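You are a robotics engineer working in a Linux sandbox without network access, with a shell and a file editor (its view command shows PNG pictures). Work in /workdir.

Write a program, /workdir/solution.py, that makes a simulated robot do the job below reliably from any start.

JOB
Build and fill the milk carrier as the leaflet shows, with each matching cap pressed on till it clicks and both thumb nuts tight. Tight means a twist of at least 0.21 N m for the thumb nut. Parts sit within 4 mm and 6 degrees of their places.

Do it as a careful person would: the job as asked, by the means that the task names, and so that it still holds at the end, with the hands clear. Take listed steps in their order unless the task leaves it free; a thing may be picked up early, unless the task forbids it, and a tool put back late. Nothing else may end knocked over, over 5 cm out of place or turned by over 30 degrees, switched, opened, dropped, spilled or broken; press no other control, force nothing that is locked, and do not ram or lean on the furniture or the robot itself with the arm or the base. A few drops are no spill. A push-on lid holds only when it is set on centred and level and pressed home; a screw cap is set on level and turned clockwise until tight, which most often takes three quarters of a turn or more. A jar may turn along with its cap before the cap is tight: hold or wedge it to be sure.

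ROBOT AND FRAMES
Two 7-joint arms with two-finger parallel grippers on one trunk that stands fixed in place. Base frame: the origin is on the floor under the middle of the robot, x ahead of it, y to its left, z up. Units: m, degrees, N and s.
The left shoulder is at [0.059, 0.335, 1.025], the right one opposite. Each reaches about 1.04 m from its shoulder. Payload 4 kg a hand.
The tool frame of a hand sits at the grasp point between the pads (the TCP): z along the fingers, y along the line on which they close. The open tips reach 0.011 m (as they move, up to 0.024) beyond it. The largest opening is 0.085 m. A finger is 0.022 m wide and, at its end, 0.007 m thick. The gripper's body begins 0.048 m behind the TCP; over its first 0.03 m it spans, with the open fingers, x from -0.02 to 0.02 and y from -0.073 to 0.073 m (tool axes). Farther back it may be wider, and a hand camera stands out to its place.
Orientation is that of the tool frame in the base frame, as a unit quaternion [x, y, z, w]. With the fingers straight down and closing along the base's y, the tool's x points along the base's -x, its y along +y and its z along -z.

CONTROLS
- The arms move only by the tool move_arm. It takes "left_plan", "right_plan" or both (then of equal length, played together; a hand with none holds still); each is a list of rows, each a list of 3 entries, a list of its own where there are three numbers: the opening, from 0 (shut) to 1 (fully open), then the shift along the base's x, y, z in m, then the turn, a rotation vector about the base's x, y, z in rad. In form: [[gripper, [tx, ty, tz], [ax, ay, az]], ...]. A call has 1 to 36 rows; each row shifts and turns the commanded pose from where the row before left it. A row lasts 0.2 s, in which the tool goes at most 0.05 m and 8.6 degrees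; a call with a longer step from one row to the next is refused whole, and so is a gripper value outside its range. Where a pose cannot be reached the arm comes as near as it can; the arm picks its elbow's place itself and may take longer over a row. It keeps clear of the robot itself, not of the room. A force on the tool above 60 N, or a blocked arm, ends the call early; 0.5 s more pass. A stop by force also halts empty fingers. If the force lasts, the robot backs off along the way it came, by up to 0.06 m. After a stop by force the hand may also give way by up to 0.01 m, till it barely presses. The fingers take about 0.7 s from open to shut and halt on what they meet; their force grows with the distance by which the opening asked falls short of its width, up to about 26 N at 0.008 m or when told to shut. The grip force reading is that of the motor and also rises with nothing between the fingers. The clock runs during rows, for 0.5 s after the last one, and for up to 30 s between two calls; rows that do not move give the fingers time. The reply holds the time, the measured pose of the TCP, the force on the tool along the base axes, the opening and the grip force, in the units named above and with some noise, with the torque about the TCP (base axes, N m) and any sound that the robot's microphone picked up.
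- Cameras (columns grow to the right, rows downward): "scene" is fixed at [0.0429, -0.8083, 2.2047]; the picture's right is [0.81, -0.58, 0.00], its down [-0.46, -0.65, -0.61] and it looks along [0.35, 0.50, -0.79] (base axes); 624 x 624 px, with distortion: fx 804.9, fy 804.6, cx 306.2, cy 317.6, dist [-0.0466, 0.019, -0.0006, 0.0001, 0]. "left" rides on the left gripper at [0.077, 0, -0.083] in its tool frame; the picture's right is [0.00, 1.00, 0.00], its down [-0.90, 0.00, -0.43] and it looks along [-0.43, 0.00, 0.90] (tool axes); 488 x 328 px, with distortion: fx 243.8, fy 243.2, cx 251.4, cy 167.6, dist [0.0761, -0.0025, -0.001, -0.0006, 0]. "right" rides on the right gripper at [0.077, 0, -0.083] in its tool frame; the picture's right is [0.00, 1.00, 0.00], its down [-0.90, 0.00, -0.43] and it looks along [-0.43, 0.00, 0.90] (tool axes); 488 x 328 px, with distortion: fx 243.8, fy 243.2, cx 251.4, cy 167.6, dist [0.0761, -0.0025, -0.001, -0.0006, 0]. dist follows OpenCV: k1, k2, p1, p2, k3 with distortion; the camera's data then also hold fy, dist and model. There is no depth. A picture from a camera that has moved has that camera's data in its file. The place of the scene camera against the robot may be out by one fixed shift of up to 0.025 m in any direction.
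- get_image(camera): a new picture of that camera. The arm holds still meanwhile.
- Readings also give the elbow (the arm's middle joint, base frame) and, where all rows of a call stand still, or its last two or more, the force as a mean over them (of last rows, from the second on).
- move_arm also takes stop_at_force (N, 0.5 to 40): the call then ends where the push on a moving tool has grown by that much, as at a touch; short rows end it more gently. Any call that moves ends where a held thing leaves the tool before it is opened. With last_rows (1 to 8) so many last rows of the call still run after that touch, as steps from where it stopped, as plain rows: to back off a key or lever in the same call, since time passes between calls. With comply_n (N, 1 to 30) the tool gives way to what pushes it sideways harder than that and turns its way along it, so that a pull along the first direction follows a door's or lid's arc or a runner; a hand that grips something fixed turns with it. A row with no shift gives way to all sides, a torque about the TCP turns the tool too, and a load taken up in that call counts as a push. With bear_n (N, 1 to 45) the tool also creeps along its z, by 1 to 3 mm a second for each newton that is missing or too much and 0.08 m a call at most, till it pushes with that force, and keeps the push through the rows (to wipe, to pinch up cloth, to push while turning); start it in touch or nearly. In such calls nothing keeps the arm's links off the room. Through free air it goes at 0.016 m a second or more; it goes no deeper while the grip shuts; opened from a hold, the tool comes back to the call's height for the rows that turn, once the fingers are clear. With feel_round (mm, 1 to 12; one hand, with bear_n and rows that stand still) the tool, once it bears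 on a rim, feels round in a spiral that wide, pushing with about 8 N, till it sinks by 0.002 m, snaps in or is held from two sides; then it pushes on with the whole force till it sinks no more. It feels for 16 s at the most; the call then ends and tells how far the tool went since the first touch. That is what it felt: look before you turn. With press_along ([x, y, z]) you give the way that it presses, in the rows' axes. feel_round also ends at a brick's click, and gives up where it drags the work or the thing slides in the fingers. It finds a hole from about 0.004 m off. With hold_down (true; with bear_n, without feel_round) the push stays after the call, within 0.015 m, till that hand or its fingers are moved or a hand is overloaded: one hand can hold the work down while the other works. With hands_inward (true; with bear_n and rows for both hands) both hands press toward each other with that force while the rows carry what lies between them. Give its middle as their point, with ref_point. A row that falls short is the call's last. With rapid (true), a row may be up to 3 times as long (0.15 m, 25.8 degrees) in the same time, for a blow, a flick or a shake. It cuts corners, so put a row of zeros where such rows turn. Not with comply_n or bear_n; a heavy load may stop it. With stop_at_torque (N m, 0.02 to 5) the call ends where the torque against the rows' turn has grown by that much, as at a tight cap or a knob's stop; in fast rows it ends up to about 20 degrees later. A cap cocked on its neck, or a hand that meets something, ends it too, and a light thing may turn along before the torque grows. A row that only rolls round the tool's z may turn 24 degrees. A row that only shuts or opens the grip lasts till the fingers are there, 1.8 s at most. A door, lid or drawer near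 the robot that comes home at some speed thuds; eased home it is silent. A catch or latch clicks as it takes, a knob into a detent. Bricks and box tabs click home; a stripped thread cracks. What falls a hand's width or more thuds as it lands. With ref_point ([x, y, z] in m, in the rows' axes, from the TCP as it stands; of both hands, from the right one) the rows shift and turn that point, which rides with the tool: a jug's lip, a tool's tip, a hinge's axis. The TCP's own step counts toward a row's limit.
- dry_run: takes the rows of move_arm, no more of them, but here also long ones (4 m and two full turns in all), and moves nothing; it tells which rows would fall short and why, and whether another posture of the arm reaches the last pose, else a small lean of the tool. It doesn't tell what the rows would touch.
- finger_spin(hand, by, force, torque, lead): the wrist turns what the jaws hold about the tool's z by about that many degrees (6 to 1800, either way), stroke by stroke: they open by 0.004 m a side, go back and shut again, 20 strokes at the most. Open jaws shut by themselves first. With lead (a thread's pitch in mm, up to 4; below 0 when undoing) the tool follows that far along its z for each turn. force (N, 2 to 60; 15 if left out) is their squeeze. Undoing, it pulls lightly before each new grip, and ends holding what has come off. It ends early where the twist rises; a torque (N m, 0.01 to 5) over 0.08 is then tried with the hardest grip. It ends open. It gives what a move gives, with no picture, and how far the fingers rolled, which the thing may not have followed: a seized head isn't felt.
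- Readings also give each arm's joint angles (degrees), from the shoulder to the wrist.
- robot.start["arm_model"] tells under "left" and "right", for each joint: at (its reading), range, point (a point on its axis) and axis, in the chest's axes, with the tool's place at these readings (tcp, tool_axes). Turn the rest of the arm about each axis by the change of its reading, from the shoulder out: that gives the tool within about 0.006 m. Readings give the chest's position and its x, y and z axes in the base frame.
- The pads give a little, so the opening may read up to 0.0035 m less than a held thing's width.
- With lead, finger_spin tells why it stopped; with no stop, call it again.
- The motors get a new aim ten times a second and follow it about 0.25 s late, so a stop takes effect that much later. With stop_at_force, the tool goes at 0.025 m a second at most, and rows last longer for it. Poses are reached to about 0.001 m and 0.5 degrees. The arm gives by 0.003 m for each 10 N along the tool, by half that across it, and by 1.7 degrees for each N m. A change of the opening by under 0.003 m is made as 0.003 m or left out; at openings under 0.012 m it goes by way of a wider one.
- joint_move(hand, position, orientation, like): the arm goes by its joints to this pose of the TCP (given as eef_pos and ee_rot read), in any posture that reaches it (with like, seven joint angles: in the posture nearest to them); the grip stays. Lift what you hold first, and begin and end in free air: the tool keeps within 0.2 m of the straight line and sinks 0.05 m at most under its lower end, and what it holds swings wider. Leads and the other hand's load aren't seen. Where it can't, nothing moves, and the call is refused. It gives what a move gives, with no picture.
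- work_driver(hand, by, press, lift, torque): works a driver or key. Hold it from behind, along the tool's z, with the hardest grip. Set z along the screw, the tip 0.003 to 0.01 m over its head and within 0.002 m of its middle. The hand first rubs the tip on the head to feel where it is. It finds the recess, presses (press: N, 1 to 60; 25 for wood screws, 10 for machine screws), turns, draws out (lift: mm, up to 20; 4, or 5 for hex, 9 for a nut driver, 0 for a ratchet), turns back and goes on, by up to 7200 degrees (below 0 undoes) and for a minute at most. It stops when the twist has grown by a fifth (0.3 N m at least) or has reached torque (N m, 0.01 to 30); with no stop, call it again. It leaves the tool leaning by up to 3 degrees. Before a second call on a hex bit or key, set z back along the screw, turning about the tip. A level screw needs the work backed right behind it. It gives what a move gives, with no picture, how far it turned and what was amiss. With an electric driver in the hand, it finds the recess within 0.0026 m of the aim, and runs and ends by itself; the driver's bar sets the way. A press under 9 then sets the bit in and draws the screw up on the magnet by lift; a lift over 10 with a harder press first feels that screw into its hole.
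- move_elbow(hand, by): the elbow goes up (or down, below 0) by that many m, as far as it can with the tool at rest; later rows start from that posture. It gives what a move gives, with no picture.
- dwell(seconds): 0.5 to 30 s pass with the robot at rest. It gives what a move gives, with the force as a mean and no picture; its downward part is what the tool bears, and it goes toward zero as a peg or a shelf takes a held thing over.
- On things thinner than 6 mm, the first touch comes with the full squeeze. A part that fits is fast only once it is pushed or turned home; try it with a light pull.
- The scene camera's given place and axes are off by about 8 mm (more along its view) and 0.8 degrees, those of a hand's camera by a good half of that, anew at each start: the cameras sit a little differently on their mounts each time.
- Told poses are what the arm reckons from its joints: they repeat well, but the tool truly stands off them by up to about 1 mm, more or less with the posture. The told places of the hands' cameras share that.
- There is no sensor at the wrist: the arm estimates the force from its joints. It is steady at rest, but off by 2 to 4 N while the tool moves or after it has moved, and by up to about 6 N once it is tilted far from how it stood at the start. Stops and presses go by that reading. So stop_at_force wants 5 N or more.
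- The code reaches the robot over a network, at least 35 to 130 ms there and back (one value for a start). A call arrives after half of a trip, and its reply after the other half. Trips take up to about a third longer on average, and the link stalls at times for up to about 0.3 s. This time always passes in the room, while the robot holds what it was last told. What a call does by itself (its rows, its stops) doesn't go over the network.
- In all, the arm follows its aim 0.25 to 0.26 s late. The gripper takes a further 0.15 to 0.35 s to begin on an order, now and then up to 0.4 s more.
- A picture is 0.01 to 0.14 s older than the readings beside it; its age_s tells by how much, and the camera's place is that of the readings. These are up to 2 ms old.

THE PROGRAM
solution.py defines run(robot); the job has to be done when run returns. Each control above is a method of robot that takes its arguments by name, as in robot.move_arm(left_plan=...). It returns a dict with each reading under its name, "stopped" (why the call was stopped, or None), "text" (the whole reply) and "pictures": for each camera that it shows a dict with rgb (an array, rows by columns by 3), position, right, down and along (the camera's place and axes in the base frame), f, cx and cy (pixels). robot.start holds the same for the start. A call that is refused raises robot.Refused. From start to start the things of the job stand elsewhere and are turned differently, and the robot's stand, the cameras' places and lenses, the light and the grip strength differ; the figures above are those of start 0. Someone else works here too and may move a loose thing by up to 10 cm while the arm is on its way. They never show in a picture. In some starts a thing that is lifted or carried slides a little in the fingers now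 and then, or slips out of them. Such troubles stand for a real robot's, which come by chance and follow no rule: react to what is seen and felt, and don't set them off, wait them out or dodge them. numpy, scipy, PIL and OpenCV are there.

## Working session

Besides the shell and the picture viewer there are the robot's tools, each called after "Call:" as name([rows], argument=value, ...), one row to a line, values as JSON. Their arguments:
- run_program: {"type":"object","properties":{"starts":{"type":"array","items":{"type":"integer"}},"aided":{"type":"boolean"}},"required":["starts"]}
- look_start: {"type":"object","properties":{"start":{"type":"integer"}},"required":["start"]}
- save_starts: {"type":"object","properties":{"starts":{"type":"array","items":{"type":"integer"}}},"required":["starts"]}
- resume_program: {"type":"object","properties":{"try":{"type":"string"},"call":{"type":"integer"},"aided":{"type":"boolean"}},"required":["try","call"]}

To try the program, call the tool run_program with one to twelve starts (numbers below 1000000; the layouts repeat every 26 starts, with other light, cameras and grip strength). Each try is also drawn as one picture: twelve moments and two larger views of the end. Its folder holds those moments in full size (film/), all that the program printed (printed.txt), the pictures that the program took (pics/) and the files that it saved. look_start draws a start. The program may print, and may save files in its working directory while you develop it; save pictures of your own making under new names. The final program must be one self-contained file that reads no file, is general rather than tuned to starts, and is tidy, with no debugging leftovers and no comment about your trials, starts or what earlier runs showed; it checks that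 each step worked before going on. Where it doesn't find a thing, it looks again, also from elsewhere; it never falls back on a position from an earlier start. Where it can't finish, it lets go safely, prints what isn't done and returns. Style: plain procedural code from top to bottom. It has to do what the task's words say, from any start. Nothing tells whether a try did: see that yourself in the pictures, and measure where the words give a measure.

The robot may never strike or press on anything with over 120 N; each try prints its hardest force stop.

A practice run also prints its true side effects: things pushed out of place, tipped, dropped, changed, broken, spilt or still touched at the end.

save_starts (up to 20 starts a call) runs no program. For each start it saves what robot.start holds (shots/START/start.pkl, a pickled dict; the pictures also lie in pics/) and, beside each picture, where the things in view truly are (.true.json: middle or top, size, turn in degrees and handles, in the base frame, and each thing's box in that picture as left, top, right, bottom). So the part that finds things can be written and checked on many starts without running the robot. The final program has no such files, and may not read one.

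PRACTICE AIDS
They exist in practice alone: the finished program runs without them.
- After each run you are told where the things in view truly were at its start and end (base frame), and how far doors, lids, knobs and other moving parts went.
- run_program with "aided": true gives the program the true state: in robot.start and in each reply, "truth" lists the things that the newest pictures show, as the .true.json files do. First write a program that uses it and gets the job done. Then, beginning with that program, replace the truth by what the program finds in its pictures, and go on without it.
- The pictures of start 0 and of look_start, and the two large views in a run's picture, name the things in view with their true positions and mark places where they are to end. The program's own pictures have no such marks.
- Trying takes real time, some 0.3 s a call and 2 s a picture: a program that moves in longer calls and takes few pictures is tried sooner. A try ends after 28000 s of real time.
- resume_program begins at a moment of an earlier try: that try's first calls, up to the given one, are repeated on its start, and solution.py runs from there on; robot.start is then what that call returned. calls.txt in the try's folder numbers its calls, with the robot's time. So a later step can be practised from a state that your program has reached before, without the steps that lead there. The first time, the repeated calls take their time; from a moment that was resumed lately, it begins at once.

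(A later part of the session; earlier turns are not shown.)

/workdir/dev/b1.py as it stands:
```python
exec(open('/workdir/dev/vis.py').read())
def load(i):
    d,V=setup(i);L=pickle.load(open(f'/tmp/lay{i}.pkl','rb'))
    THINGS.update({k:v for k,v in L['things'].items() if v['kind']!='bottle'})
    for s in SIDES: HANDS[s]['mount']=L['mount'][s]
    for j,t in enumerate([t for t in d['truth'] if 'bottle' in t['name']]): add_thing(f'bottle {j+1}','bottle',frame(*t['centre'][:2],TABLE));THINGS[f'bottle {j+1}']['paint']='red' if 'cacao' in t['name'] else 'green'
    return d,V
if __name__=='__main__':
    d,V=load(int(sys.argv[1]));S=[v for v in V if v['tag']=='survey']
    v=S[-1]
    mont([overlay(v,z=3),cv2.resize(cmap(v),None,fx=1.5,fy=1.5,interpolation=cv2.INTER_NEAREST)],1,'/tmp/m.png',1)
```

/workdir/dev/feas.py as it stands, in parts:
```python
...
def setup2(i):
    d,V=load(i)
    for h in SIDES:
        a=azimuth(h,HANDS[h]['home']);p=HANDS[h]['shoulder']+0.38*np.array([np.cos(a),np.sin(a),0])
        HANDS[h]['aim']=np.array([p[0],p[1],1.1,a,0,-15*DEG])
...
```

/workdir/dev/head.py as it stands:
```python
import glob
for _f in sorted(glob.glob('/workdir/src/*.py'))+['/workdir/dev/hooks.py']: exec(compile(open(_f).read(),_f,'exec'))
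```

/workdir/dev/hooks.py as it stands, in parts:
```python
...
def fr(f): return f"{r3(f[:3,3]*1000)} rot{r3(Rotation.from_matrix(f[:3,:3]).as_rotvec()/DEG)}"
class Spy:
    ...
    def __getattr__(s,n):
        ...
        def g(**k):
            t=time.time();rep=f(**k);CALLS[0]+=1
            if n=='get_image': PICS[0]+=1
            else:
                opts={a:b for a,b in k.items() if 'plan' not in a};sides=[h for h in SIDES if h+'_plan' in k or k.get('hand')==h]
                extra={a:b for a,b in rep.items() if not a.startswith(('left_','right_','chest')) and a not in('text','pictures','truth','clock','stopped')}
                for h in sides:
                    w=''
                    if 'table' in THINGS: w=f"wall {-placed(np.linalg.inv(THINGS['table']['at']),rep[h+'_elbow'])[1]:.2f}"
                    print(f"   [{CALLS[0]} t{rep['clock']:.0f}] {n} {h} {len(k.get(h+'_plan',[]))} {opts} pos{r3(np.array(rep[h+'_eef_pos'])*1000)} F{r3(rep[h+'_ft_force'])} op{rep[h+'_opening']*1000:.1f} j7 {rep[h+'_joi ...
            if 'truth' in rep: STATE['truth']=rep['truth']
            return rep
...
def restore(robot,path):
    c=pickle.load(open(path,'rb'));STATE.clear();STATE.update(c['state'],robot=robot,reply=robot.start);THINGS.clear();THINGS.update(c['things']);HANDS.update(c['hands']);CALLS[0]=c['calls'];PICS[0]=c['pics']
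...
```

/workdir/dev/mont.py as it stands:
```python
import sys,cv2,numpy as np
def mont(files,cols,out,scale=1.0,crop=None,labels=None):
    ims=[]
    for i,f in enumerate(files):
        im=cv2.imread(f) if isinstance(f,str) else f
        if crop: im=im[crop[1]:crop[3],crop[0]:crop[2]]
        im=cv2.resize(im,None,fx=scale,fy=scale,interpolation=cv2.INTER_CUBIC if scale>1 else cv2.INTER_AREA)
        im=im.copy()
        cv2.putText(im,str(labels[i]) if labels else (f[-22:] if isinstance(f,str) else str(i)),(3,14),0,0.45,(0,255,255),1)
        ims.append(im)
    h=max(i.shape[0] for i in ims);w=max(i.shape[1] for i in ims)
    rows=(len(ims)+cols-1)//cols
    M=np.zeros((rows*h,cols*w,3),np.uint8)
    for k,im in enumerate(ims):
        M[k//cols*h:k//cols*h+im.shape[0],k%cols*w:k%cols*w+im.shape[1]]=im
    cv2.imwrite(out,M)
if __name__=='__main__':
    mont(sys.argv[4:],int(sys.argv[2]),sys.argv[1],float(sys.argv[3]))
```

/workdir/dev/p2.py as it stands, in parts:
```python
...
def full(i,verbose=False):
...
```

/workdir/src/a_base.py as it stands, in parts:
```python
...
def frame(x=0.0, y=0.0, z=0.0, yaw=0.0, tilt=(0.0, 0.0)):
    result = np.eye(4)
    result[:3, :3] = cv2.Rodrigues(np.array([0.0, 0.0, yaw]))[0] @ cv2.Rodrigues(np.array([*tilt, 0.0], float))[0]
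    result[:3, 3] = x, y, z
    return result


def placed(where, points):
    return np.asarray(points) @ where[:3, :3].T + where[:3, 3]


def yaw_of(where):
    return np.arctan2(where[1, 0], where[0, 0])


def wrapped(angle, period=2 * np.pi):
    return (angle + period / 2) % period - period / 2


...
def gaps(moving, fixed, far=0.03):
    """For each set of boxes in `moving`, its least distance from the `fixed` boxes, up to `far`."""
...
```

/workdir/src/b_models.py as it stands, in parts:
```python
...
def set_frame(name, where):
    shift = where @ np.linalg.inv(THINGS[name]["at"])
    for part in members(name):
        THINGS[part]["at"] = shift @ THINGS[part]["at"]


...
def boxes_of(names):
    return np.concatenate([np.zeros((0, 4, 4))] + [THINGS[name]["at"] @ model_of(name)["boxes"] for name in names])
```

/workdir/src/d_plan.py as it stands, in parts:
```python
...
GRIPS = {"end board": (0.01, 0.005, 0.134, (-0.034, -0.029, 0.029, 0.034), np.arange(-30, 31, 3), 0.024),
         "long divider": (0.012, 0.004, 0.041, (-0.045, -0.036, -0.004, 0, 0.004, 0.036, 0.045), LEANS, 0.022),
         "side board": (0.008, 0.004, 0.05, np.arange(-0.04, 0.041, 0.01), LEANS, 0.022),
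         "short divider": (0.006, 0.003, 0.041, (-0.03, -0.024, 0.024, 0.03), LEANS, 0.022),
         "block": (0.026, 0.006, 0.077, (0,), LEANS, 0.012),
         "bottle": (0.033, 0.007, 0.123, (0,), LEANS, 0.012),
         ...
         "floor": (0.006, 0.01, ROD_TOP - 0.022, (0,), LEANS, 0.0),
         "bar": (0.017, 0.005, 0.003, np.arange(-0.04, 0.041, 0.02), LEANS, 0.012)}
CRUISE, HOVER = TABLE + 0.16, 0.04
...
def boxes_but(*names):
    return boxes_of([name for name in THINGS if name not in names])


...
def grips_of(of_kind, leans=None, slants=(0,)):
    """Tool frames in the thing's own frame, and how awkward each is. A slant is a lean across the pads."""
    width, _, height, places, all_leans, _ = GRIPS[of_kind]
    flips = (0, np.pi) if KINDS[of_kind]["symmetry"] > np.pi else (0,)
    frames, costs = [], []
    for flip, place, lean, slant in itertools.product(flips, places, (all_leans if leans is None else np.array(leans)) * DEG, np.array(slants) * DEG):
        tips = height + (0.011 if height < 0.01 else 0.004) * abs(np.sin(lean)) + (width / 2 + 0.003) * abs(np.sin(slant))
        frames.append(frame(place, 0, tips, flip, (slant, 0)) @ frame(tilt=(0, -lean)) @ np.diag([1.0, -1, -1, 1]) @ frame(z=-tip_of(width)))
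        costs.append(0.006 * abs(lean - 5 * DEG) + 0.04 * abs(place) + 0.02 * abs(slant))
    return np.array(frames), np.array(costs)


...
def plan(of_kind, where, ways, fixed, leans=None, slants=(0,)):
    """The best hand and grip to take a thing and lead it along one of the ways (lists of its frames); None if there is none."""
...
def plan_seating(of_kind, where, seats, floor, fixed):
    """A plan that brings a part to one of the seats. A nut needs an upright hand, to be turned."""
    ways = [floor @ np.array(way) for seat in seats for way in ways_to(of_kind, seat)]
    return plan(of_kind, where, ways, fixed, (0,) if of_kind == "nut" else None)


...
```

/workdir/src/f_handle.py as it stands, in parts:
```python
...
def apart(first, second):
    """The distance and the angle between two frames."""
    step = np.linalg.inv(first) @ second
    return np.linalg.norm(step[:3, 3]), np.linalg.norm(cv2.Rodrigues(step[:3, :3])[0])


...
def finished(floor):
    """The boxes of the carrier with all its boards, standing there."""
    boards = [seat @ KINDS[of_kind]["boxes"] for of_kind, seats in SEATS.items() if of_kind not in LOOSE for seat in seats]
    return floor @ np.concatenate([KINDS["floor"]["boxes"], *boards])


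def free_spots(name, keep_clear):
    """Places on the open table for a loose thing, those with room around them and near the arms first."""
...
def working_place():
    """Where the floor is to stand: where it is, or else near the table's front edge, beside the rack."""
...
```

```bash
cd /workdir; sed -n '/CHECKPOINT.*survey/,$p' runs/015_start0/log.txt | cut -c1-190 | head -130
```

```text
[36 t109 p15] CHECKPOINT 36 survey
[36 t109 p15] SET ASIDE cap 4
[36 t109 p15] TAKE cap 4 right 15.7 grip [-1.4, -1.4, 26.0] rot[-164.4, -68.1, -7.2] to [523.2, -277.7, 740.0] rot[0.0, 0.0, -60.2]
   [37 t120] move_arm right 11 {} pos[541.6, 61.3, 933.0] F[-0.4, -0.3, 0.1] op54.0 j7 -16.4 ez1.29 wall 0.82  {"right joints allow a turn about the tool's z of": [200.0, -200.0]}
   [39 t122] move_arm right 4 {} pos[541.9, 60.6, 806.3] F[-0.4, -1.3, -0.6] op54.0 j7 -21.8 ez1.24 wall 0.81  {"right joints allow a turn about the tool's z of": [210.0, -210.0]}
[40 t122 p17] align cap 4 [17] 0.003 share 0.71 sig [0.1, 0.11] d [0.3, 0.4, 0.0] rot[0.0, 0.0, 0.0]
   [41 t124] move_arm right 10 {'stop_at_force': 8} pos[545.1, 64.6, 765.9] F[-0.8, 0.7, 1.4] op54.0 j7 -22.6 ez1.22 wall 0.80  {"right joints allow a turn about the tool's z of": [210.0, -2
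   [42 t126] move_arm right 2 {} pos[545.1, 64.5, 765.9] F[-0.9, 0.6, 1.4] op40.0 j7 -22.6 ez1.22 wall 0.80  {"right joints allow a turn about the tool's z of": [210.0, -210.0]}
   [43 t127] move_arm right 3 {'stop_at_force': 20} pos[545.0, 63.9, 778.1] F[0.3, 0.2, -1.6] op40.0 j7 -22.1 ez1.22 wall 0.80  {"right joints allow a turn about the tool's z of": [210.0, -2
[43 t127 p17] took True
   [44 t133] move_arm right 26 {} pos[522.0, -278.1, 790.4] F[-1.7, -0.4, 0.8] op40.0 j7 -57.1 ez1.34 wall 0.98  {"right joints allow a turn about the tool's z of": [210.0, -260.0]}
[45 t133 p18] align cap 4 [18] 0.004 share 0.68 sig [0.19, 0.29, 0.38] d [-0.2, -0.2, 0.6] rot[-0.2, 0.2, -0.0]
   [46 t135] move_arm right 4 {'stop_at_force': 8} pos[521.5, -277.7, 773.0] F[-1.9, -1.0, 1.3] op40.0 j7 -59.2 ez1.33 wall 0.97  {"right joints allow a turn about the tool's z of": [210.0, 
   [47 t136] move_arm right 5 {'stop_at_force': 8} pos[522.0, -278.2, 765.2] F[-1.4, -0.9, 2.5] op40.0 j7 -59.7 ez1.33 wall 0.97  {"right joints allow a turn about the tool's z of": [210.0, 
   [48 t138] move_arm right 2 {} pos[522.0, -277.8, 763.8] F[-1.5, -1.5, 1.0] op54.0 j7 -59.8 ez1.33 wall 0.97  {"right joints allow a turn about the tool's z of": [210.0, -260.0]}
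   [49 t139] move_arm right 5 {} pos[518.2, -276.4, 804.1] F[-0.5, -1.2, -1.5] op54.0 j7 -56.4 ez1.35 wall 0.98  {"right joints allow a turn about the tool's z of": [210.0, -260.0]}
[50 t139 p19] align cap 4 [19] 0.003 share 0.94 sig [0.09, 0.1] d [1.0, 0.3, 0.0] rot[0.0, 0.0, -0.0]
[51 t140 p19] CHECKPOINT 51 aside
[51 t140 p19] SET ASIDE nut 2
[51 t140 p19] TAKE nut 2 right 15.9 grip [-1.8, -1.0, 27.3] rot[-172.5, -46.2, -7.5] to [522.8, -377.7, 740.0] rot[0.0, 0.0, -30.2]
   [52 t149] move_arm right 14 {} pos[543.9, -109.2, 934.4] F[-1.4, 0.1, 0.3] op42.0 j7 -20.7 ez1.34 wall 0.94  {"right joints allow a turn about the tool's z of": [220.0, -220.0]}
   [54 t150] move_arm right 4 {} pos[544.4, -108.8, 807.1] F[-0.8, 0.4, 0.9] op42.0 j7 -28.3 ez1.29 wall 0.92  {"right joints allow a turn about the tool's z of": [230.0, -220.0]}
[55 t150 p21] align nut 2 [21] 0.003 share 0.87 sig [0.09, 0.09] d [0.5, 0.5, 0.0] rot[0.0, 0.0, 0.0]
   [56 t153] move_arm right 10 {'stop_at_force': 8} pos[547.3, -106.9, 766.8] F[0.0, -0.1, 0.7] op42.0 j7 -30.2 ez1.28 wall 0.91  {"right joints allow a turn about the tool's z of": [230.0, 
   [57 t154] move_arm right 2 {} pos[547.4, -107.1, 767.1] F[0.0, -0.3, 0.7] op28.0 j7 -30.2 ez1.28 wall 0.91  {"right joints allow a turn about the tool's z of": [230.0, -220.0]}
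   [58 t156] move_arm right 3 {'stop_at_force': 20} pos[547.3, -106.9, 779.7] F[-2.2, -0.4, -1.5] op28.0 j7 -29.5 ez1.28 wall 0.91  {"right joints allow a turn about the tool's z of": [230.0
[58 t156 p21] took True
   [59 t161] move_arm right 24 {} pos[519.3, -377.6, 791.9] F[-0.3, 0.9, -0.9] op28.0 j7 -30.2 ez1.33 wall 1.06  {"right joints allow a turn about the tool's z of": [240.0, -230.0]}
[60 t161 p22] align nut 2 [22] 0.004 share 0.66 sig [0.24, 0.32, 0.43] d [-0.3, -0.1, -0.2] rot[0.0, -0.1, 0.0]
   [61 t162] move_arm right 4 {'stop_at_force': 8} pos[519.7, -377.7, 775.1] F[-0.1, -1.0, -0.8] op28.0 j7 -31.5 ez1.32 wall 1.06  {"right joints allow a turn about the tool's z of": [240.0,
   [62 t164] move_arm right 5 {'stop_at_force': 8} pos[520.5, -378.2, 767.2] F[0.1, -2.0, 3.2] op28.0 j7 -32.2 ez1.32 wall 1.06  {"right joints allow a turn about the tool's z of": [240.0, -
   [63 t166] move_arm right 2 {} pos[519.7, -377.9, 765.7] F[-0.9, -0.9, 0.3] op42.0 j7 -32.4 ez1.32 wall 1.06  {"right joints allow a turn about the tool's z of": [240.0, -230.0]}
   [64 t167] move_arm right 5 {} pos[516.3, -377.7, 806.2] F[-0.8, -0.5, -2.0] op42.0 j7 -28.7 ez1.34 wall 1.06  {"right joints allow a turn about the tool's z of": [240.0, -230.0]}
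[65 t167 p23] align nut 2 [23] 0.003 share 0.87 sig [0.08, 0.09] d [-0.1, -0.0, 0.0] rot[0.0, 0.0, 0.0]
[66 t168 p23] CHECKPOINT 66 aside
[66 t168 p23] SLIDE [604.5, 23.9, 756.0] rot[0.0, 0.0, 3.8]
   [67 t172] move_arm right 14 {} pos[434.2, -302.7, 1100.3] F[1.2, 0.4, -0.5] op42.0 j7 5.0 ez1.44 wall 0.90  {"right joints allow a turn about the tool's z of": [240.0, -170.0]}
   [68 t175] move_arm left 9 {} pos[665.0, 35.0, 976.4] F[-0.2, 1.0, -2.4] op0.0 j7 -8.1 ez1.37 wall 0.33  {"left joints allow a turn about the tool's z of": [210.0, -210.0]}
[69 t175 p24] align floor [24] 0.003 share 1.00 sig [0.08, 0.07, 0.14] d [0.1, -0.4, 0.0] rot[0.0, 0.0, 0.1]
   [70 t178] move_arm left 10 {} pos[696.0, 129.3, 990.3] F[-2.1, 1.3, 0.5] op26.0 j7 10.8 ez1.29 wall 0.32  {"left joints allow a turn about the tool's z of": [170.0, -200.0]}
   [71 t181] move_arm right 9 {} pos[688.1, -92.1, 991.6] F[-0.3, -1.1, -0.2] op26.0 j7 -6.4 ez1.26 wall 0.86  {"right joints allow a turn about the tool's z of": [180.0, -180.0]}
[73 t181 p26] align floor [25, 26] 0.003 share 0.84 sig [0.07, 0.06, 0.12] d [-0.1, -0.1, 0.0] rot[0.0, 0.0, 0.3]
   [74 t183] move_arm left 8 {'stop_at_force': 8} pos[698.4, 127.5, 950.3] F[-0.9, -0.2, -1.3] op26.0 j7 10.3 ez1.28 wall 0.32  {"left joints allow a turn about the tool's z of": [180.0, -20
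   [75 t186] move_arm right 9 {'stop_at_force': 8} pos[691.3, -90.3, 951.6] F[-1.8, 0.1, 0.4] op26.0 j7 -7.7 ez1.25 wall 0.87  {"right joints allow a turn about the tool's z of": [180.0, -19
   [76 t188] move_arm left 5 {} pos[698.7, 127.6, 951.1] F[-0.3, 0.5, -1.0] op6.0 j7 10.3 ez1.28 wall 0.32  {"left joints allow a turn about the tool's z of": [180.0, -200.0], "right joints 
   [76 t188] move_arm right 5 {} pos[691.0, -90.0, 951.7] F[-3.3, 0.3, 0.7] op6.0 j7 -7.6 ez1.25 wall 0.87  {"left joints allow a turn about the tool's z of": [180.0, -200.0], "right joints 
   [77 t194] move_arm left 29 {'stop_at_force': 25} pos[597.7, 133.4, 960.7] F[4.7, 1.1, 11.4] op7.6 j7 -1.4 ez1.37 wall 0.30  {"left joints allow a turn about the tool's z of": [200.0, -210
   [77 t194] move_arm right 29 {'stop_at_force': 25} pos[613.9, -85.2, 961.4] F[4.0, -1.4, 13.2] op7.1 j7 -13.8 ez1.31 wall 0.91  {"left joints allow a turn about the tool's z of": [200.0, -
   [78 t196] move_arm left 2 {} pos[597.9, 133.5, 960.5] F[-0.6, 3.7, -1.4] op26.5 j7 -1.2 ez1.37 wall 0.30  {"left joints allow a turn about the tool's z of": [200.0, -210.0]}
   [79 t198] move_arm left 5 {} pos[589.6, 134.5, 990.3] F[-0.1, 0.4, -2.6] op26.5 j7 -0.4 ez1.37 wall 0.30  {"left joints allow a turn about the tool's z of": [200.0, -210.0]}
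   [80 t200] move_arm right 2 {} pos[614.7, -84.5, 960.2] F[0.0, 0.3, 0.1] op26.0 j7 -13.8 ez1.30 wall 0.91  {"right joints allow a turn about the tool's z of": [200.0, -200.0]}
   [81 t202] move_arm right 5 {} pos[606.0, -85.5, 991.7] F[0.3, -1.2, -0.5] op26.0 j7 -11.6 ez1.31 wall 0.91  {"right joints allow a turn about the tool's z of": [180.0, -200.0]}
[83 t202 p28] align floor [27, 28] 0.003 share 0.48 sig [0.07, 0.13, 0.15] d [2.5, -0.6, 0.0] rot[-0.0, 0.0, -3.2]
[83 t202 p28] align floor [27, 28] 0.012 share 0.76 sig [0.07, 0.08, 0.13] d [2.0, -10.7, 0.0] rot[-0.0, 0.0, -3.2]
[83 t202 p28] SLIDE [604.5, 23.9, 756.0] rot[0.0, 0.0, 3.8]
   [84 t205] move_arm right 8 {} pos[434.8, -304.1, 1100.0] F[0.3, 0.3, -0.4] op26.0 j7 4.9 ez1.44 wall 0.90  {"right joints allow a turn about the tool's z of": [240.0, -170.0]}
   [85 t208] move_arm left 10 {} pos[584.8, 33.1, 978.0] F[-0.3, 2.3, -1.1] op0.0 j7 -8.9 ez1.40 wall 0.31  {"left joints allow a turn about the tool's z of": [220.0, -220.0]}
[86 t208 p29] align floor [29] 0.003 share 1.00 sig [0.08, 0.07, 0.14] d [0.0, -0.8, 0.0] rot[0.0, -0.0, -0.2]
   [87 t211] move_arm left 10 {} pos[609.5, 126.0, 990.7] F[-0.8, 0.7, -0.6] op26.0 j7 3.2 ez1.36 wall 0.30  {"left joints allow a turn about the tool's z of": [190.0, -200.0]}
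   [88 t213] move_arm right 8 {} pos[612.4, -96.6, 990.9] F[-0.2, -1.6, -1.2] op26.0 j7 -12.7 ez1.31 wall 0.91  {"right joints allow a turn about the tool's z of": [180.0, -200.0]}
[90 t213 p31] align floor [30, 31] 0.003 share 0.79 sig [0.08, 0.06, 0.12] d [0.1, 0.2, 0.0] rot[0.0, -0.0, 0.4]
   [91 t216] move_arm left 8 {'stop_at_force': 8} pos[612.3, 124.6, 951.0] F[-0.3, 1.1, -0.8] op26.0 j7 2.8 ez1.35 wall 0.30  {"left joints allow a turn about the tool's z of": [200.0, -210.
   [92 t218] move_arm right 9 {'stop_at_force': 8} pos[616.5, -94.7, 951.7] F[-0.7, 0.8, 0.9] op26.0 j7 -13.3 ez1.30 wall 0.91  {"right joints allow a turn about the tool's z of": [200.0, -2
   [93 t220] move_arm left 5 {} pos[611.5, 123.5, 951.3] F[-1.3, -0.8, -0.6] op6.0 j7 2.3 ez1.35 wall 0.30  {"left joints allow a turn about the tool's z of": [200.0, -210.0], "right joints 
   [93 t220] move_arm right 5 {} pos[616.1, -93.8, 951.6] F[-1.4, 1.8, 0.0] op6.0 j7 -13.3 ez1.30 wall 0.91  {"left joints allow a turn about the tool's z of": [200.0, -210.0], "right joints
   [94 t226] move_arm left 29 {'stop_at_force': 25} pos[595.3, 132.0, 951.4] F[0.5, -2.5, -1.1] op6.0 j7 -0.1 ez1.36 wall 0.30  {"left joints allow a turn about the tool's z of": [200.0, -21
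   [94 t226] move_arm right 29 {'stop_at_force': 25} pos[610.4, -85.1, 951.7] F[0.8, 1.4, -1.8] op6.0 j7 -12.2 ez1.30 wall 0.91  {"left joints allow a turn about the tool's z of": [200.0, -2
   [95 t228] move_arm left 2 {} pos[594.6, 133.3, 951.4] F[-1.1, 0.1, -1.0] op26.0 j7 0.0 ez1.36 wall 0.30  {"left joints allow a turn about the tool's z of": [200.0, -210.0]}
   [96 t230] move_arm left 5 {} pos[591.1, 134.7, 991.2] F[0.9, 0.1, -2.0] op26.0 j7 0.5 ez1.37 wall 0.30  {"left joints allow a turn about the tool's z of": [200.0, -210.0]}
   [97 t231] move_arm right 2 {} pos[610.5, -85.5, 952.5] F[-0.6, -1.3, -1.0] op26.0 j7 -11.6 ez1.30 wall 0.91  {"right joints allow a turn about the tool's z of": [210.0, -200.0]}
   [98 t232] move_arm right 5 {} pos[607.2, -88.0, 991.8] F[-2.0, 1.7, -0.2] op26.0 j7 -10.5 ez1.31 wall 0.91  {"right joints allow a turn about the tool's z of": [190.0, -200.0]}
[100 t232 p33] align floor [32, 33] 0.003 share 0.85 sig [0.07, 0.06, 0.12] d [-0.1, 0.3, -0.0] rot[0.0, 0.0, 0.4]
[100 t232 p33] SET ASIDE bar 1
[100 t232 p33] SET ASIDE bottle 3
[100 t232 p33] TAKE bottle 3 right 22.9 grip [-5.7, -1.5, 146.2] rot[-175.0, -23.0, -23.0] to [822.8, -379.0, 740.0] rot[0.0, 0.0, -15.2]
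   [101 t243] move_arm left 6 {} pos[420.8, 222.4, 1099.8] F[0.1, 1.4, -1.3] op26.0 j7 2.2 ez1.44 wall 0.25  {"left joints allow a turn about the tool's z of": [170.0, -170.0]}
   [102 t246] move_arm right 13 {} pos[788.3, -163.6, 925.2] F[-1.0, -0.6, 0.4] op46.8 j7 -10.8 ez1.22 wall 0.91  {"right joints allow a turn about the tool's z of": [170.0, -190.0]}
[103 t246 p34] align bottle 3 [34] 0.003 share 0.85 sig [0.11, 0.11] d [0.7, 0.9, 0.0] rot[0.0, 0.0, 0.0]
   [104 t249] move_arm right 10 {'stop_at_force': 8} pos[799.6, -160.7, 886.7] F[-0.5, -1.2, 1.0] op46.8 j7 -11.3 ez1.20 wall 0.91  {"right joints allow a turn about the tool's z of": [170.0
   [105 t251] move_arm right 2 {} pos[799.5, -160.5, 887.1] F[-0.4, -0.5, 1.1] op32.8 j7 -11.4 ez1.20 wall 0.91  {"right joints allow a turn about the tool's z of": [170.0, -190.0]}
   [106 t252] move_arm right 3 {'stop_at_force': 20} pos[799.5, -160.9, 899.1] F[-0.3, -0.7, -5.9] op32.8 j7 -10.6 ez1.20 wall 0.90  {"right joints allow a turn about the tool's z of": [170.
[106 t252 p34] took True
   [107 t257] move_arm right 23 {} pos[817.0, -379.8, 912.5] F[0.1, -0.7, -4.4] op32.8 j7 -7.7 ez1.21 wall 1.01  {"right joints allow a turn about the tool's z of": [180.0, -180.0]}
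[108 t257 p35] align bottle 3 [35] 0.004 share 0.68 sig [0.21, 0.26, 0.12] d [0.2, 0.1, 0.5] rot[0.0, -0.0, -0.0]
   [109 t259] move_arm right 4 {'stop_at_force': 8} pos[816.9, -380.0, 895.1] F[-1.4, -0.5, -3.0] op32.8 j7 -8.6 ez1.20 wall 1.01  {"right joints allow a turn about the tool's z of": [180.0,
   [110 t260] move_arm right 5 {'stop_at_force': 8} pos[817.3, -380.1, 887.0] F[0.6, 0.3, -0.1] op32.8 j7 -9.0 ez1.20 wall 1.02  {"right joints allow a turn about the tool's z of": [180.0, -
   [111 t262] move_arm right 2 {} pos[817.1, -379.9, 886.1] F[-0.3, -0.5, 0.0] op47.2 j7 -9.0 ez1.20 wall 1.01  {"right joints allow a turn about the tool's z of": [180.0, -190.0]}
   [112 t263] move_arm right 5 {} pos[807.2, -379.2, 924.7] F[-0.6, -0.8, -1.4] op47.2 j7 -8.6 ez1.22 wall 1.01  {"right joints allow a turn about the tool's z of": [180.0, -190.0]}
[113 t263 p36] align bottle 3 [36] 0.003 share 0.91 sig [0.11, 0.11] d [-0.4, -0.4, 0.0] rot[0.0, 0.0, 0.0]
[114 t264 p36] CHECKPOINT 114 aside
[114 t264 p36] Traceback (most recent call last):
  File "/workdir/dev/hooks.py", line 79, in guarded
    try: f(*a);return True
         ~^^^^
  File "/workdir/src/f_handle.py", line 224, in make_room
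    set_aside(name, floor)
    ~~~~~~~~~^^^^^^^^^^^^^
  File "/workdir/dev/hooks.py", line 51, in g
    r=f(*a,**k)
  File "/workdir/src/f_handle.py", line 144, in set_aside
    raise Trouble(f"the {of_kind} could not be moved to a better place")
<run_path>.Trouble: the bar could not be moved to a better place
```

```bash
cd /workdir; sed -i "s/not a.startswith(('left_','right_','chest'))/not a.startswith(('left','right','chest'))/" dev/hooks.py; cat > dev/off.py <<'E'
import sys,os;sys.path.insert(0,'/workdir/dev');os.chdir('/tmp')
exec(open('/workdir/dev/head.py').read())
from mont import mont
class R0: start={}
def ck(run,n): restore(R0,f'/workdir/runs/{run}/ck/{n}.pkl')
def loadv(run,n):
    v,c=pickle.load(open(f'/workdir/runs/{run}/v/{n}.pkl','rb'));v['image']=v['image'].astype(np.float32);THINGS.clear();THINGS.update(c['things']);HANDS.update(c['hands']);STATE.update(c['state']);STATE['reply']={};return v
def top(extra=(),s=900):
    T=np.linalg.inv(THINGS['table']['at']);im=np.full((int(.62*s),int(1.2*s),3),60,np.uint8)
    def draw(B,col):
        for b in B:
            c=(T@b@np.array(list(itertools.product((-1,1),(-1,1),(-1,1),(1,)))).T).T
            cv2.polylines(im,[cv2.convexHull(np.c_[-c[:,1]*s+20,(.6-c[:,0])*s].astype(np.int32))],True,col,1)
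    for n,t in THINGS.items(): draw(boxes_of([n])[:4] if t['kind'] in LOOSE else boxes_of([n]),{'red':(0,0,255),'green':(0,255,0)}.get(t.get('paint'),(255,255,255)))
    for B,col in extra: draw(B,col)
    return im
E
cat > /tmp/t.py <<'E'
exec(open('/workdir/dev/off.py').read())
ck('015_start0',114);name='bar 1';fl=THINGS['floor']['at'];w=THINGS[name]['at']
sl=(-24,-16,-8,0,8,16,24)
t=time.time();p=plan('bar',w,[[w]],boxes_but(name),slants=sl);print(p and (p['side'],p['merit'],fr(p['grip'])),time.time()-t)
S=free_spots(name,finished(fl));print(len(S),time.time()-t)
later=np.concatenate([boxes_of(["table", "leaflet", "rack"]), finished(fl)])
for s in S[:40:2]:
    a=plan('bar',w,[[frame(z=.025)@s,s]],boxes_but(name),slants=sl);b=plan_seating('bar',s,SEATS['bar'],fl,later);print(fr(s),a and a['merit'],b and b['merit'])
cv2.imwrite('/tmp/m.png',top([(np.array([s@KINDS['bar']['boxes'][0] for s in S[:10]]),(255,255,0))]))
E
OMP_NUM_THREADS=1 python /tmp/t.py
```

```text
None 1.1371474266052246
115 2.345531702041626
[804.1, -78.9, 740.0] rot[0.0, 0.0, 89.8] None None
[804.2, -38.9, 740.0] rot[0.0, 0.0, 89.8] None None
[804.3, -18.9, 740.0] rot[0.0, 0.0, 89.8] None None
[764.4, 1.3, 740.0] rot[0.0, 0.0, 89.8] None 0.012713587799330642
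[766.5, 501.3, 740.0] rot[0.0, 0.0, -0.2] None 0.019271537783114023
[863.4, -239.2, 740.0] rot[0.0, 0.0, 119.8] None None
[683.8, -138.4, 740.0] rot[0.0, 0.0, 29.8] None 0.019225580420066384
[786.5, 501.2, 740.0] rot[0.0, 0.0, -0.2] None 0.01874966180584508
[784.0, -98.8, 740.0] rot[0.0, 0.0, 89.8] None None
[764.3, -18.7, 740.0] rot[0.0, 0.0, 89.8] None 0.012834882521435196
[863.3, -259.2, 740.0] rot[0.0, 0.0, 119.8] None None
[586.2, 422.0, 740.0] rot[0.0, 0.0, 59.8] None 0.01888297172680547
[626.4, 481.9, 740.0] rot[0.0, 0.0, 59.8] None 0.018937079626710877
[806.5, 501.1, 740.0] rot[0.0, 0.0, -0.2] None 0.01822765557490258
[843.4, -239.1, 740.0] rot[0.0, 0.0, 119.8] None None
[804.0, -98.9, 740.0] rot[0.0, 0.0, 89.8] None None
[764.2, -38.7, 740.0] rot[0.0, 0.0, 89.8] None 0.013651562498631942
[804.0, -98.9, 740.0] rot[0.0, 0.0, 119.8] None 0.015942613333742507
[606.3, 461.9, 740.0] rot[0.0, 0.0, 59.8] None 0.018921744914640923
[744.3, -18.6, 740.0] rot[0.0, 0.0, 89.8] None 0.01414700814302712
```

View /tmp/m.png

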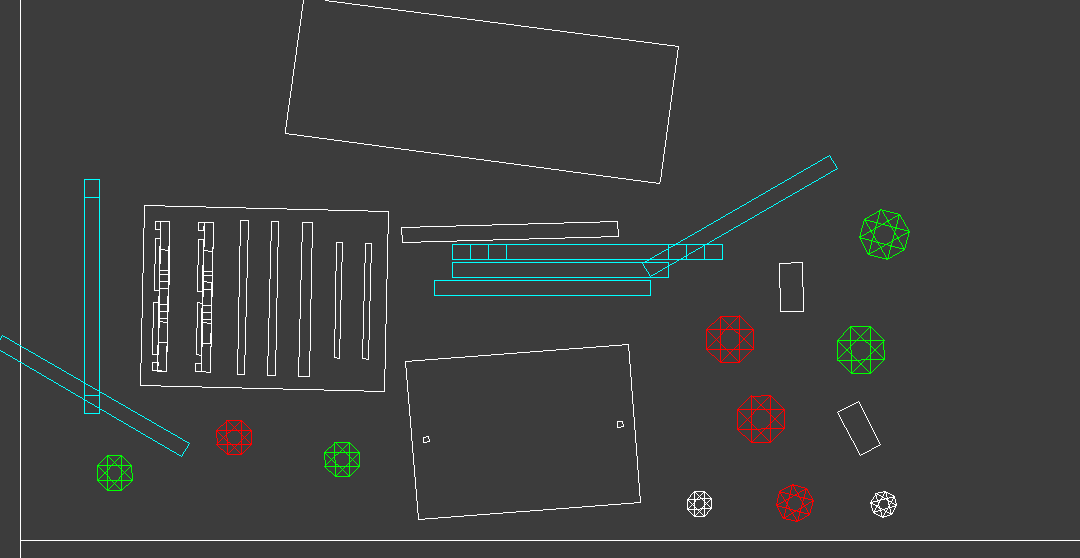

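```bash
cd /workdir; python - <<'E'
s=open('src/d_plan.py').read()
s=s.replace("width, _, height, places, all_leans, _ = GRIPS[of_kind]","width, spare, height, places, all_leans, _ = GRIPS[of_kind]")
s=s.replace("(width / 2 + 0.003) * abs(np.sin(slant))","(width / 2 + spare + 0.007) * abs(np.sin(slant))")
s=s.replace('"bar": (0.017, 0.005, 0.003, np.arange(-0.04, 0.041, 0.02)','"bar": (0.017, 0.004, 0.003, np.arange(-0.06, 0.061, 0.02)')
open('src/d_plan.py','w').write(s)
E
cat > dev/f3.py <<'E'
from feas import *
for i in map(int,sys.argv[1:]):
    setup2(i);f=THINGS['floor']['at'];STATE['sides']=[s for s in SIDES if np.linalg.norm(f[:3,3]-HANDS[s]['shoulder'])<.92]
    g=working_place();moved_=apart(f,g)[0];set_frame('floor',g);w=THINGS['bar 1']['at']
    later=np.concatenate([boxes_of(["table", "leaflet", "rack"]), finished(g)])
    out=[]
    for sl in (0,8,12,16,20,24,28):
        p=plan('bar',w,[[w]],later,slants=(-sl,sl) if sl else (0,))
        if p: out.append(f"s{sl}:{p['side'][0]} l{np.arcsin(p['grip'][2,0])/DEG:.0f} o{placed(p['grip'],[0,0,.024])[0]*100:.0f}")
    T=np.linalg.inv(THINGS['table']['at']);e=placed(T@w,[[-.12,0,0],[.12,0,0]]);rk=placed(T@THINGS['rack']['at'],[[.1,-.089,0],[-.1,-.089,0]])
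    print(i,'pull',round(moved_,3),g[:2,3].round(2),'bar',w[:2,3].round(3),round(wrapped(yaw_of(T@w),np.pi)/DEG),'leaf',gaps(boxes_of(['bar 1'])[None],boxes_of(['leaflet']),.2).round(3),'rack dy',round(rk[:,1].min()-e[:,1].max(),3),out[:3],flush=True)
E
cd dev;export OMP_NUM_THREADS=1; (python f3.py 0 1 2 3 4 5 6 7 8 9 10 11 12 > /tmp/a.txt & python f3.py 13 14 15 16 17 18 19 20 21 22 23 24 25 > /tmp/b.txt; wait); cat /tmp/a.txt /tmp/b.txt
```

```text
Traceback (most recent call last):
  File "/workdir/dev/f3.py", line 4, in <module>
    g=working_place();moved_=apart(f,g)[0];set_frame('floor',g);w=THINGS['bar 1']['at']
                                           ~~~~~~~~~^^^^^^^^^^^
  File "/workdir/src/b_models.py", line 168, in set_frame
    for part in members(name):
                ~~~~~~~^^^^^^
  File "/workdir/src/b_models.py", line 163, in members
    return [name] + [part for part, thing in THINGS.items() if name == "floor" and thing["seated"]]
                                                                                   ~~~~~^^^^^^^^^^
KeyError: 'seated'
Traceback (most recent call last):
  File "/workdir/dev/f3.py", line 4, in <module>
    g=working_place();moved_=apart(f,g)[0];set_frame('floor',g);w=THINGS['bar 1']['at']
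                                           ~~~~~~~~~^^^^^^^^^^^
  File "/workdir/src/b_models.py", line 168, in set_frame
    for part in members(name):
                ~~~~~~~^^^^^^
  File "/workdir/src/b_models.py", line 163, in members
    return [name] + [part for part, thing in THINGS.items() if name == "floor" and thing["seated"]]
                                                                                   ~~~~~^^^^^^^^^^
KeyError: 'seated'
```

```bash
cd /workdir/dev; sed -i "s/THINGS.update({k:v for k,v in L/THINGS.update({k:dict(v,seated=False) for k,v in L/" b1.py; export OMP_NUM_THREADS=1; (python f3.py 0 1 2 3 4 5 6 7 8 9 10 11 12 > /tmp/a.txt & python f3.py 13 14 15 16 17 18 19 20 21 22 23 24 25 > /tmp/b.txt; wait); cat /tmp/a.txt /tmp/b.txt
```

```text
0 pull 0.093 [0.6  0.02] bar [0.827 0.037] -89 leaf [0.049] rack dy 0.015 ['s8:l l30 o6', 's12:l l24 o6', 's16:l l19 o0']
1 pull 0.111 [ 0.6 -0. ] bar [ 0.861 -0.057] 88 leaf [0.048] rack dy 0.074 ['s16:r l24 o-6', 's20:r l23 o-2', 's24:r l9 o-0']
2 pull 0.106 [ 0.6  -0.07] bar [ 0.883 -0.102] 87 leaf [0.041] rack dy 0.064 ['s16:r l24 o-6', 's20:r l19 o-6', 's24:r l14 o-0']
3 pull 0.115 [ 0.6  -0.07] bar [ 0.855 -0.037] 83 leaf [0.029] rack dy -0.013 ['s8:r l40 o-6', 's12:r l34 o-6', 's16:r l29 o-0']
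4 pull 0.099 [ 0.6  -0.04] bar [ 0.848 -0.032] -85 leaf [0.062] rack dy 0.024 ['s12:l l39 o6', 's16:l l29 o6', 's20:l l23 o2']
5 pull 0.095 [0.6  0.06] bar [ 0.863 -0.011] 90 leaf [0.031] rack dy 0.102 ['s20:r l23 o-6', 's24:r l23 o-0', 's28:r l9 o-0']
6 pull 0.099 [ 0.6  -0.03] bar [0.832 0.114] -85 leaf [0.074] rack dy -0.112 ['s8:l l30 o6', 's12:l l20 o0', 's16:l l5 o0']
7 pull 0.111 [ 0.6  -0.04] bar [ 0.852 -0.108] -84 leaf [0.05] rack dy 0.076 ['s16:l l43 o6', 's20:r l9 o-2', 's24:r l5 o-0']
8 pull 0.0 [ 0.41 -0.59] bar [ 0.426 -0.783] 89 leaf [0.024] rack dy 0.152 ['s0:r l5 o0', 's8:r l5 o0', 's12:r l5 o0']
9 pull 0.095 [0.6  0.03] bar [0.851 0.05 ] -83 leaf [0.069] rack dy 0.01 ['s8:l l35 o6', 's12:l l34 o6', 's16:l l29 o0']
10 pull 0.099 [ 0.6  -0.08] bar [ 0.861 -0.109] 89 leaf [0.043] rack dy 0.054 ['s16:r l19 o-6', 's20:r l9 o-0', 's24:r l5 o-0']
11 pull 0.084 [0.6  0.04] bar [0.84  0.029] -77 leaf [0.035] rack dy 0.028 ['s0:l l45 o6', 's8:l l40 o0', 's12:l l29 o0']
12 pull 0.0 [ 0.44 -0.62] bar [ 0.556 -0.688] -84 leaf [0.036] rack dy 0.027 ['s0:r l40 o6', 's8:r l5 o-0', 's12:r l5 o-0']
13 pull 0.108 [ 0.6  -0.06] bar [ 0.867 -0.069] -90 leaf [0.064] rack dy 0.02 ['s16:r l19 o-6', 's20:r l19 o-4', 's24:r l9 o-0']
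14 pull 0.091 [ 0.6  -0.07] bar [ 0.837 -0.086] 77 leaf [0.039] rack dy 0.029 ['s0:r l45 o-6', 's8:r l35 o-0', 's12:r l24 o-0']
15 pull 0.0 [0.62 0.44] bar [0.699 0.601] 86 leaf [0.056] rack dy -0.034 ['s0:l l5 o0', 's8:l l5 o0', 's12:l l5 o-2']
16 pull 0.099 [ 0.6  -0.08] bar [ 0.825 -0.184] -88 leaf [0.031] rack dy 0.132 ['s12:r l15 o-0', 's16:r l5 o-0', 's20:r l5 o-0']
17 pull 0.074 [0.6  0.07] bar [0.809 0.068] -88 leaf [0.1] rack dy 0.029 ['s8:l l30 o2', 's12:l l15 o0', 's16:l l5 o0']
18 pull 0.072 [ 0.6  -0.06] bar [ 0.884 -0.136] 89 leaf [0.054] rack dy 0.1 ['s20:r l14 o-6', 's24:r l14 o-0', 's28:r l4 o-0']
19 pull 0.0 [ 0.4 -0.6] bar [ 0.527 -0.709] -89 leaf [0.06] rack dy 0.018 ['s0:r l5 o-0', 's8:r l5 o-0', 's12:r l5 o-0']
20 pull 0.099 [0.6  0.02] bar [0.834 0.02 ] -81 leaf [0.048] rack dy 0.029 ['s8:l l35 o4', 's12:l l29 o0', 's16:l l19 o0']
21 pull 0.119 [0.6  0.13] bar [0.849 0.114] 83 leaf [0.061] rack dy 0.043 ['s12:r l44 o-6', 's16:r l43 o-6', 's20:l l5 o0']
22 pull 0.0 [ 0.43 -0.63] bar [ 0.629 -0.653] 87 leaf [0.058] rack dy -0.087 ['s0:r l5 o-0', 's8:r l5 o-0', 's12:r l5 o-0']
23 pull 0.0 [ 0.4  -0.61] bar [ 0.505 -0.726] 79 leaf [0.053] rack dy 0.056 ['s0:r l5 o-0', 's8:r l5 o-0', 's12:r l5 o-0']
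24 pull 0.102 [0.6  0.03] bar [0.84  0.031] -88 leaf [0.067] rack dy 0.029 ['s12:l l29 o6', 's16:l l19 o4', 's20:l l14 o0']
25 pull 0.0 [ 0.42 -0.58] bar [ 0.588 -0.622] 83 leaf [0.06] rack dy -0.066 ['s0:r l0 o2', 's8:r l5 o-0', 's12:r l5 o-0']
```

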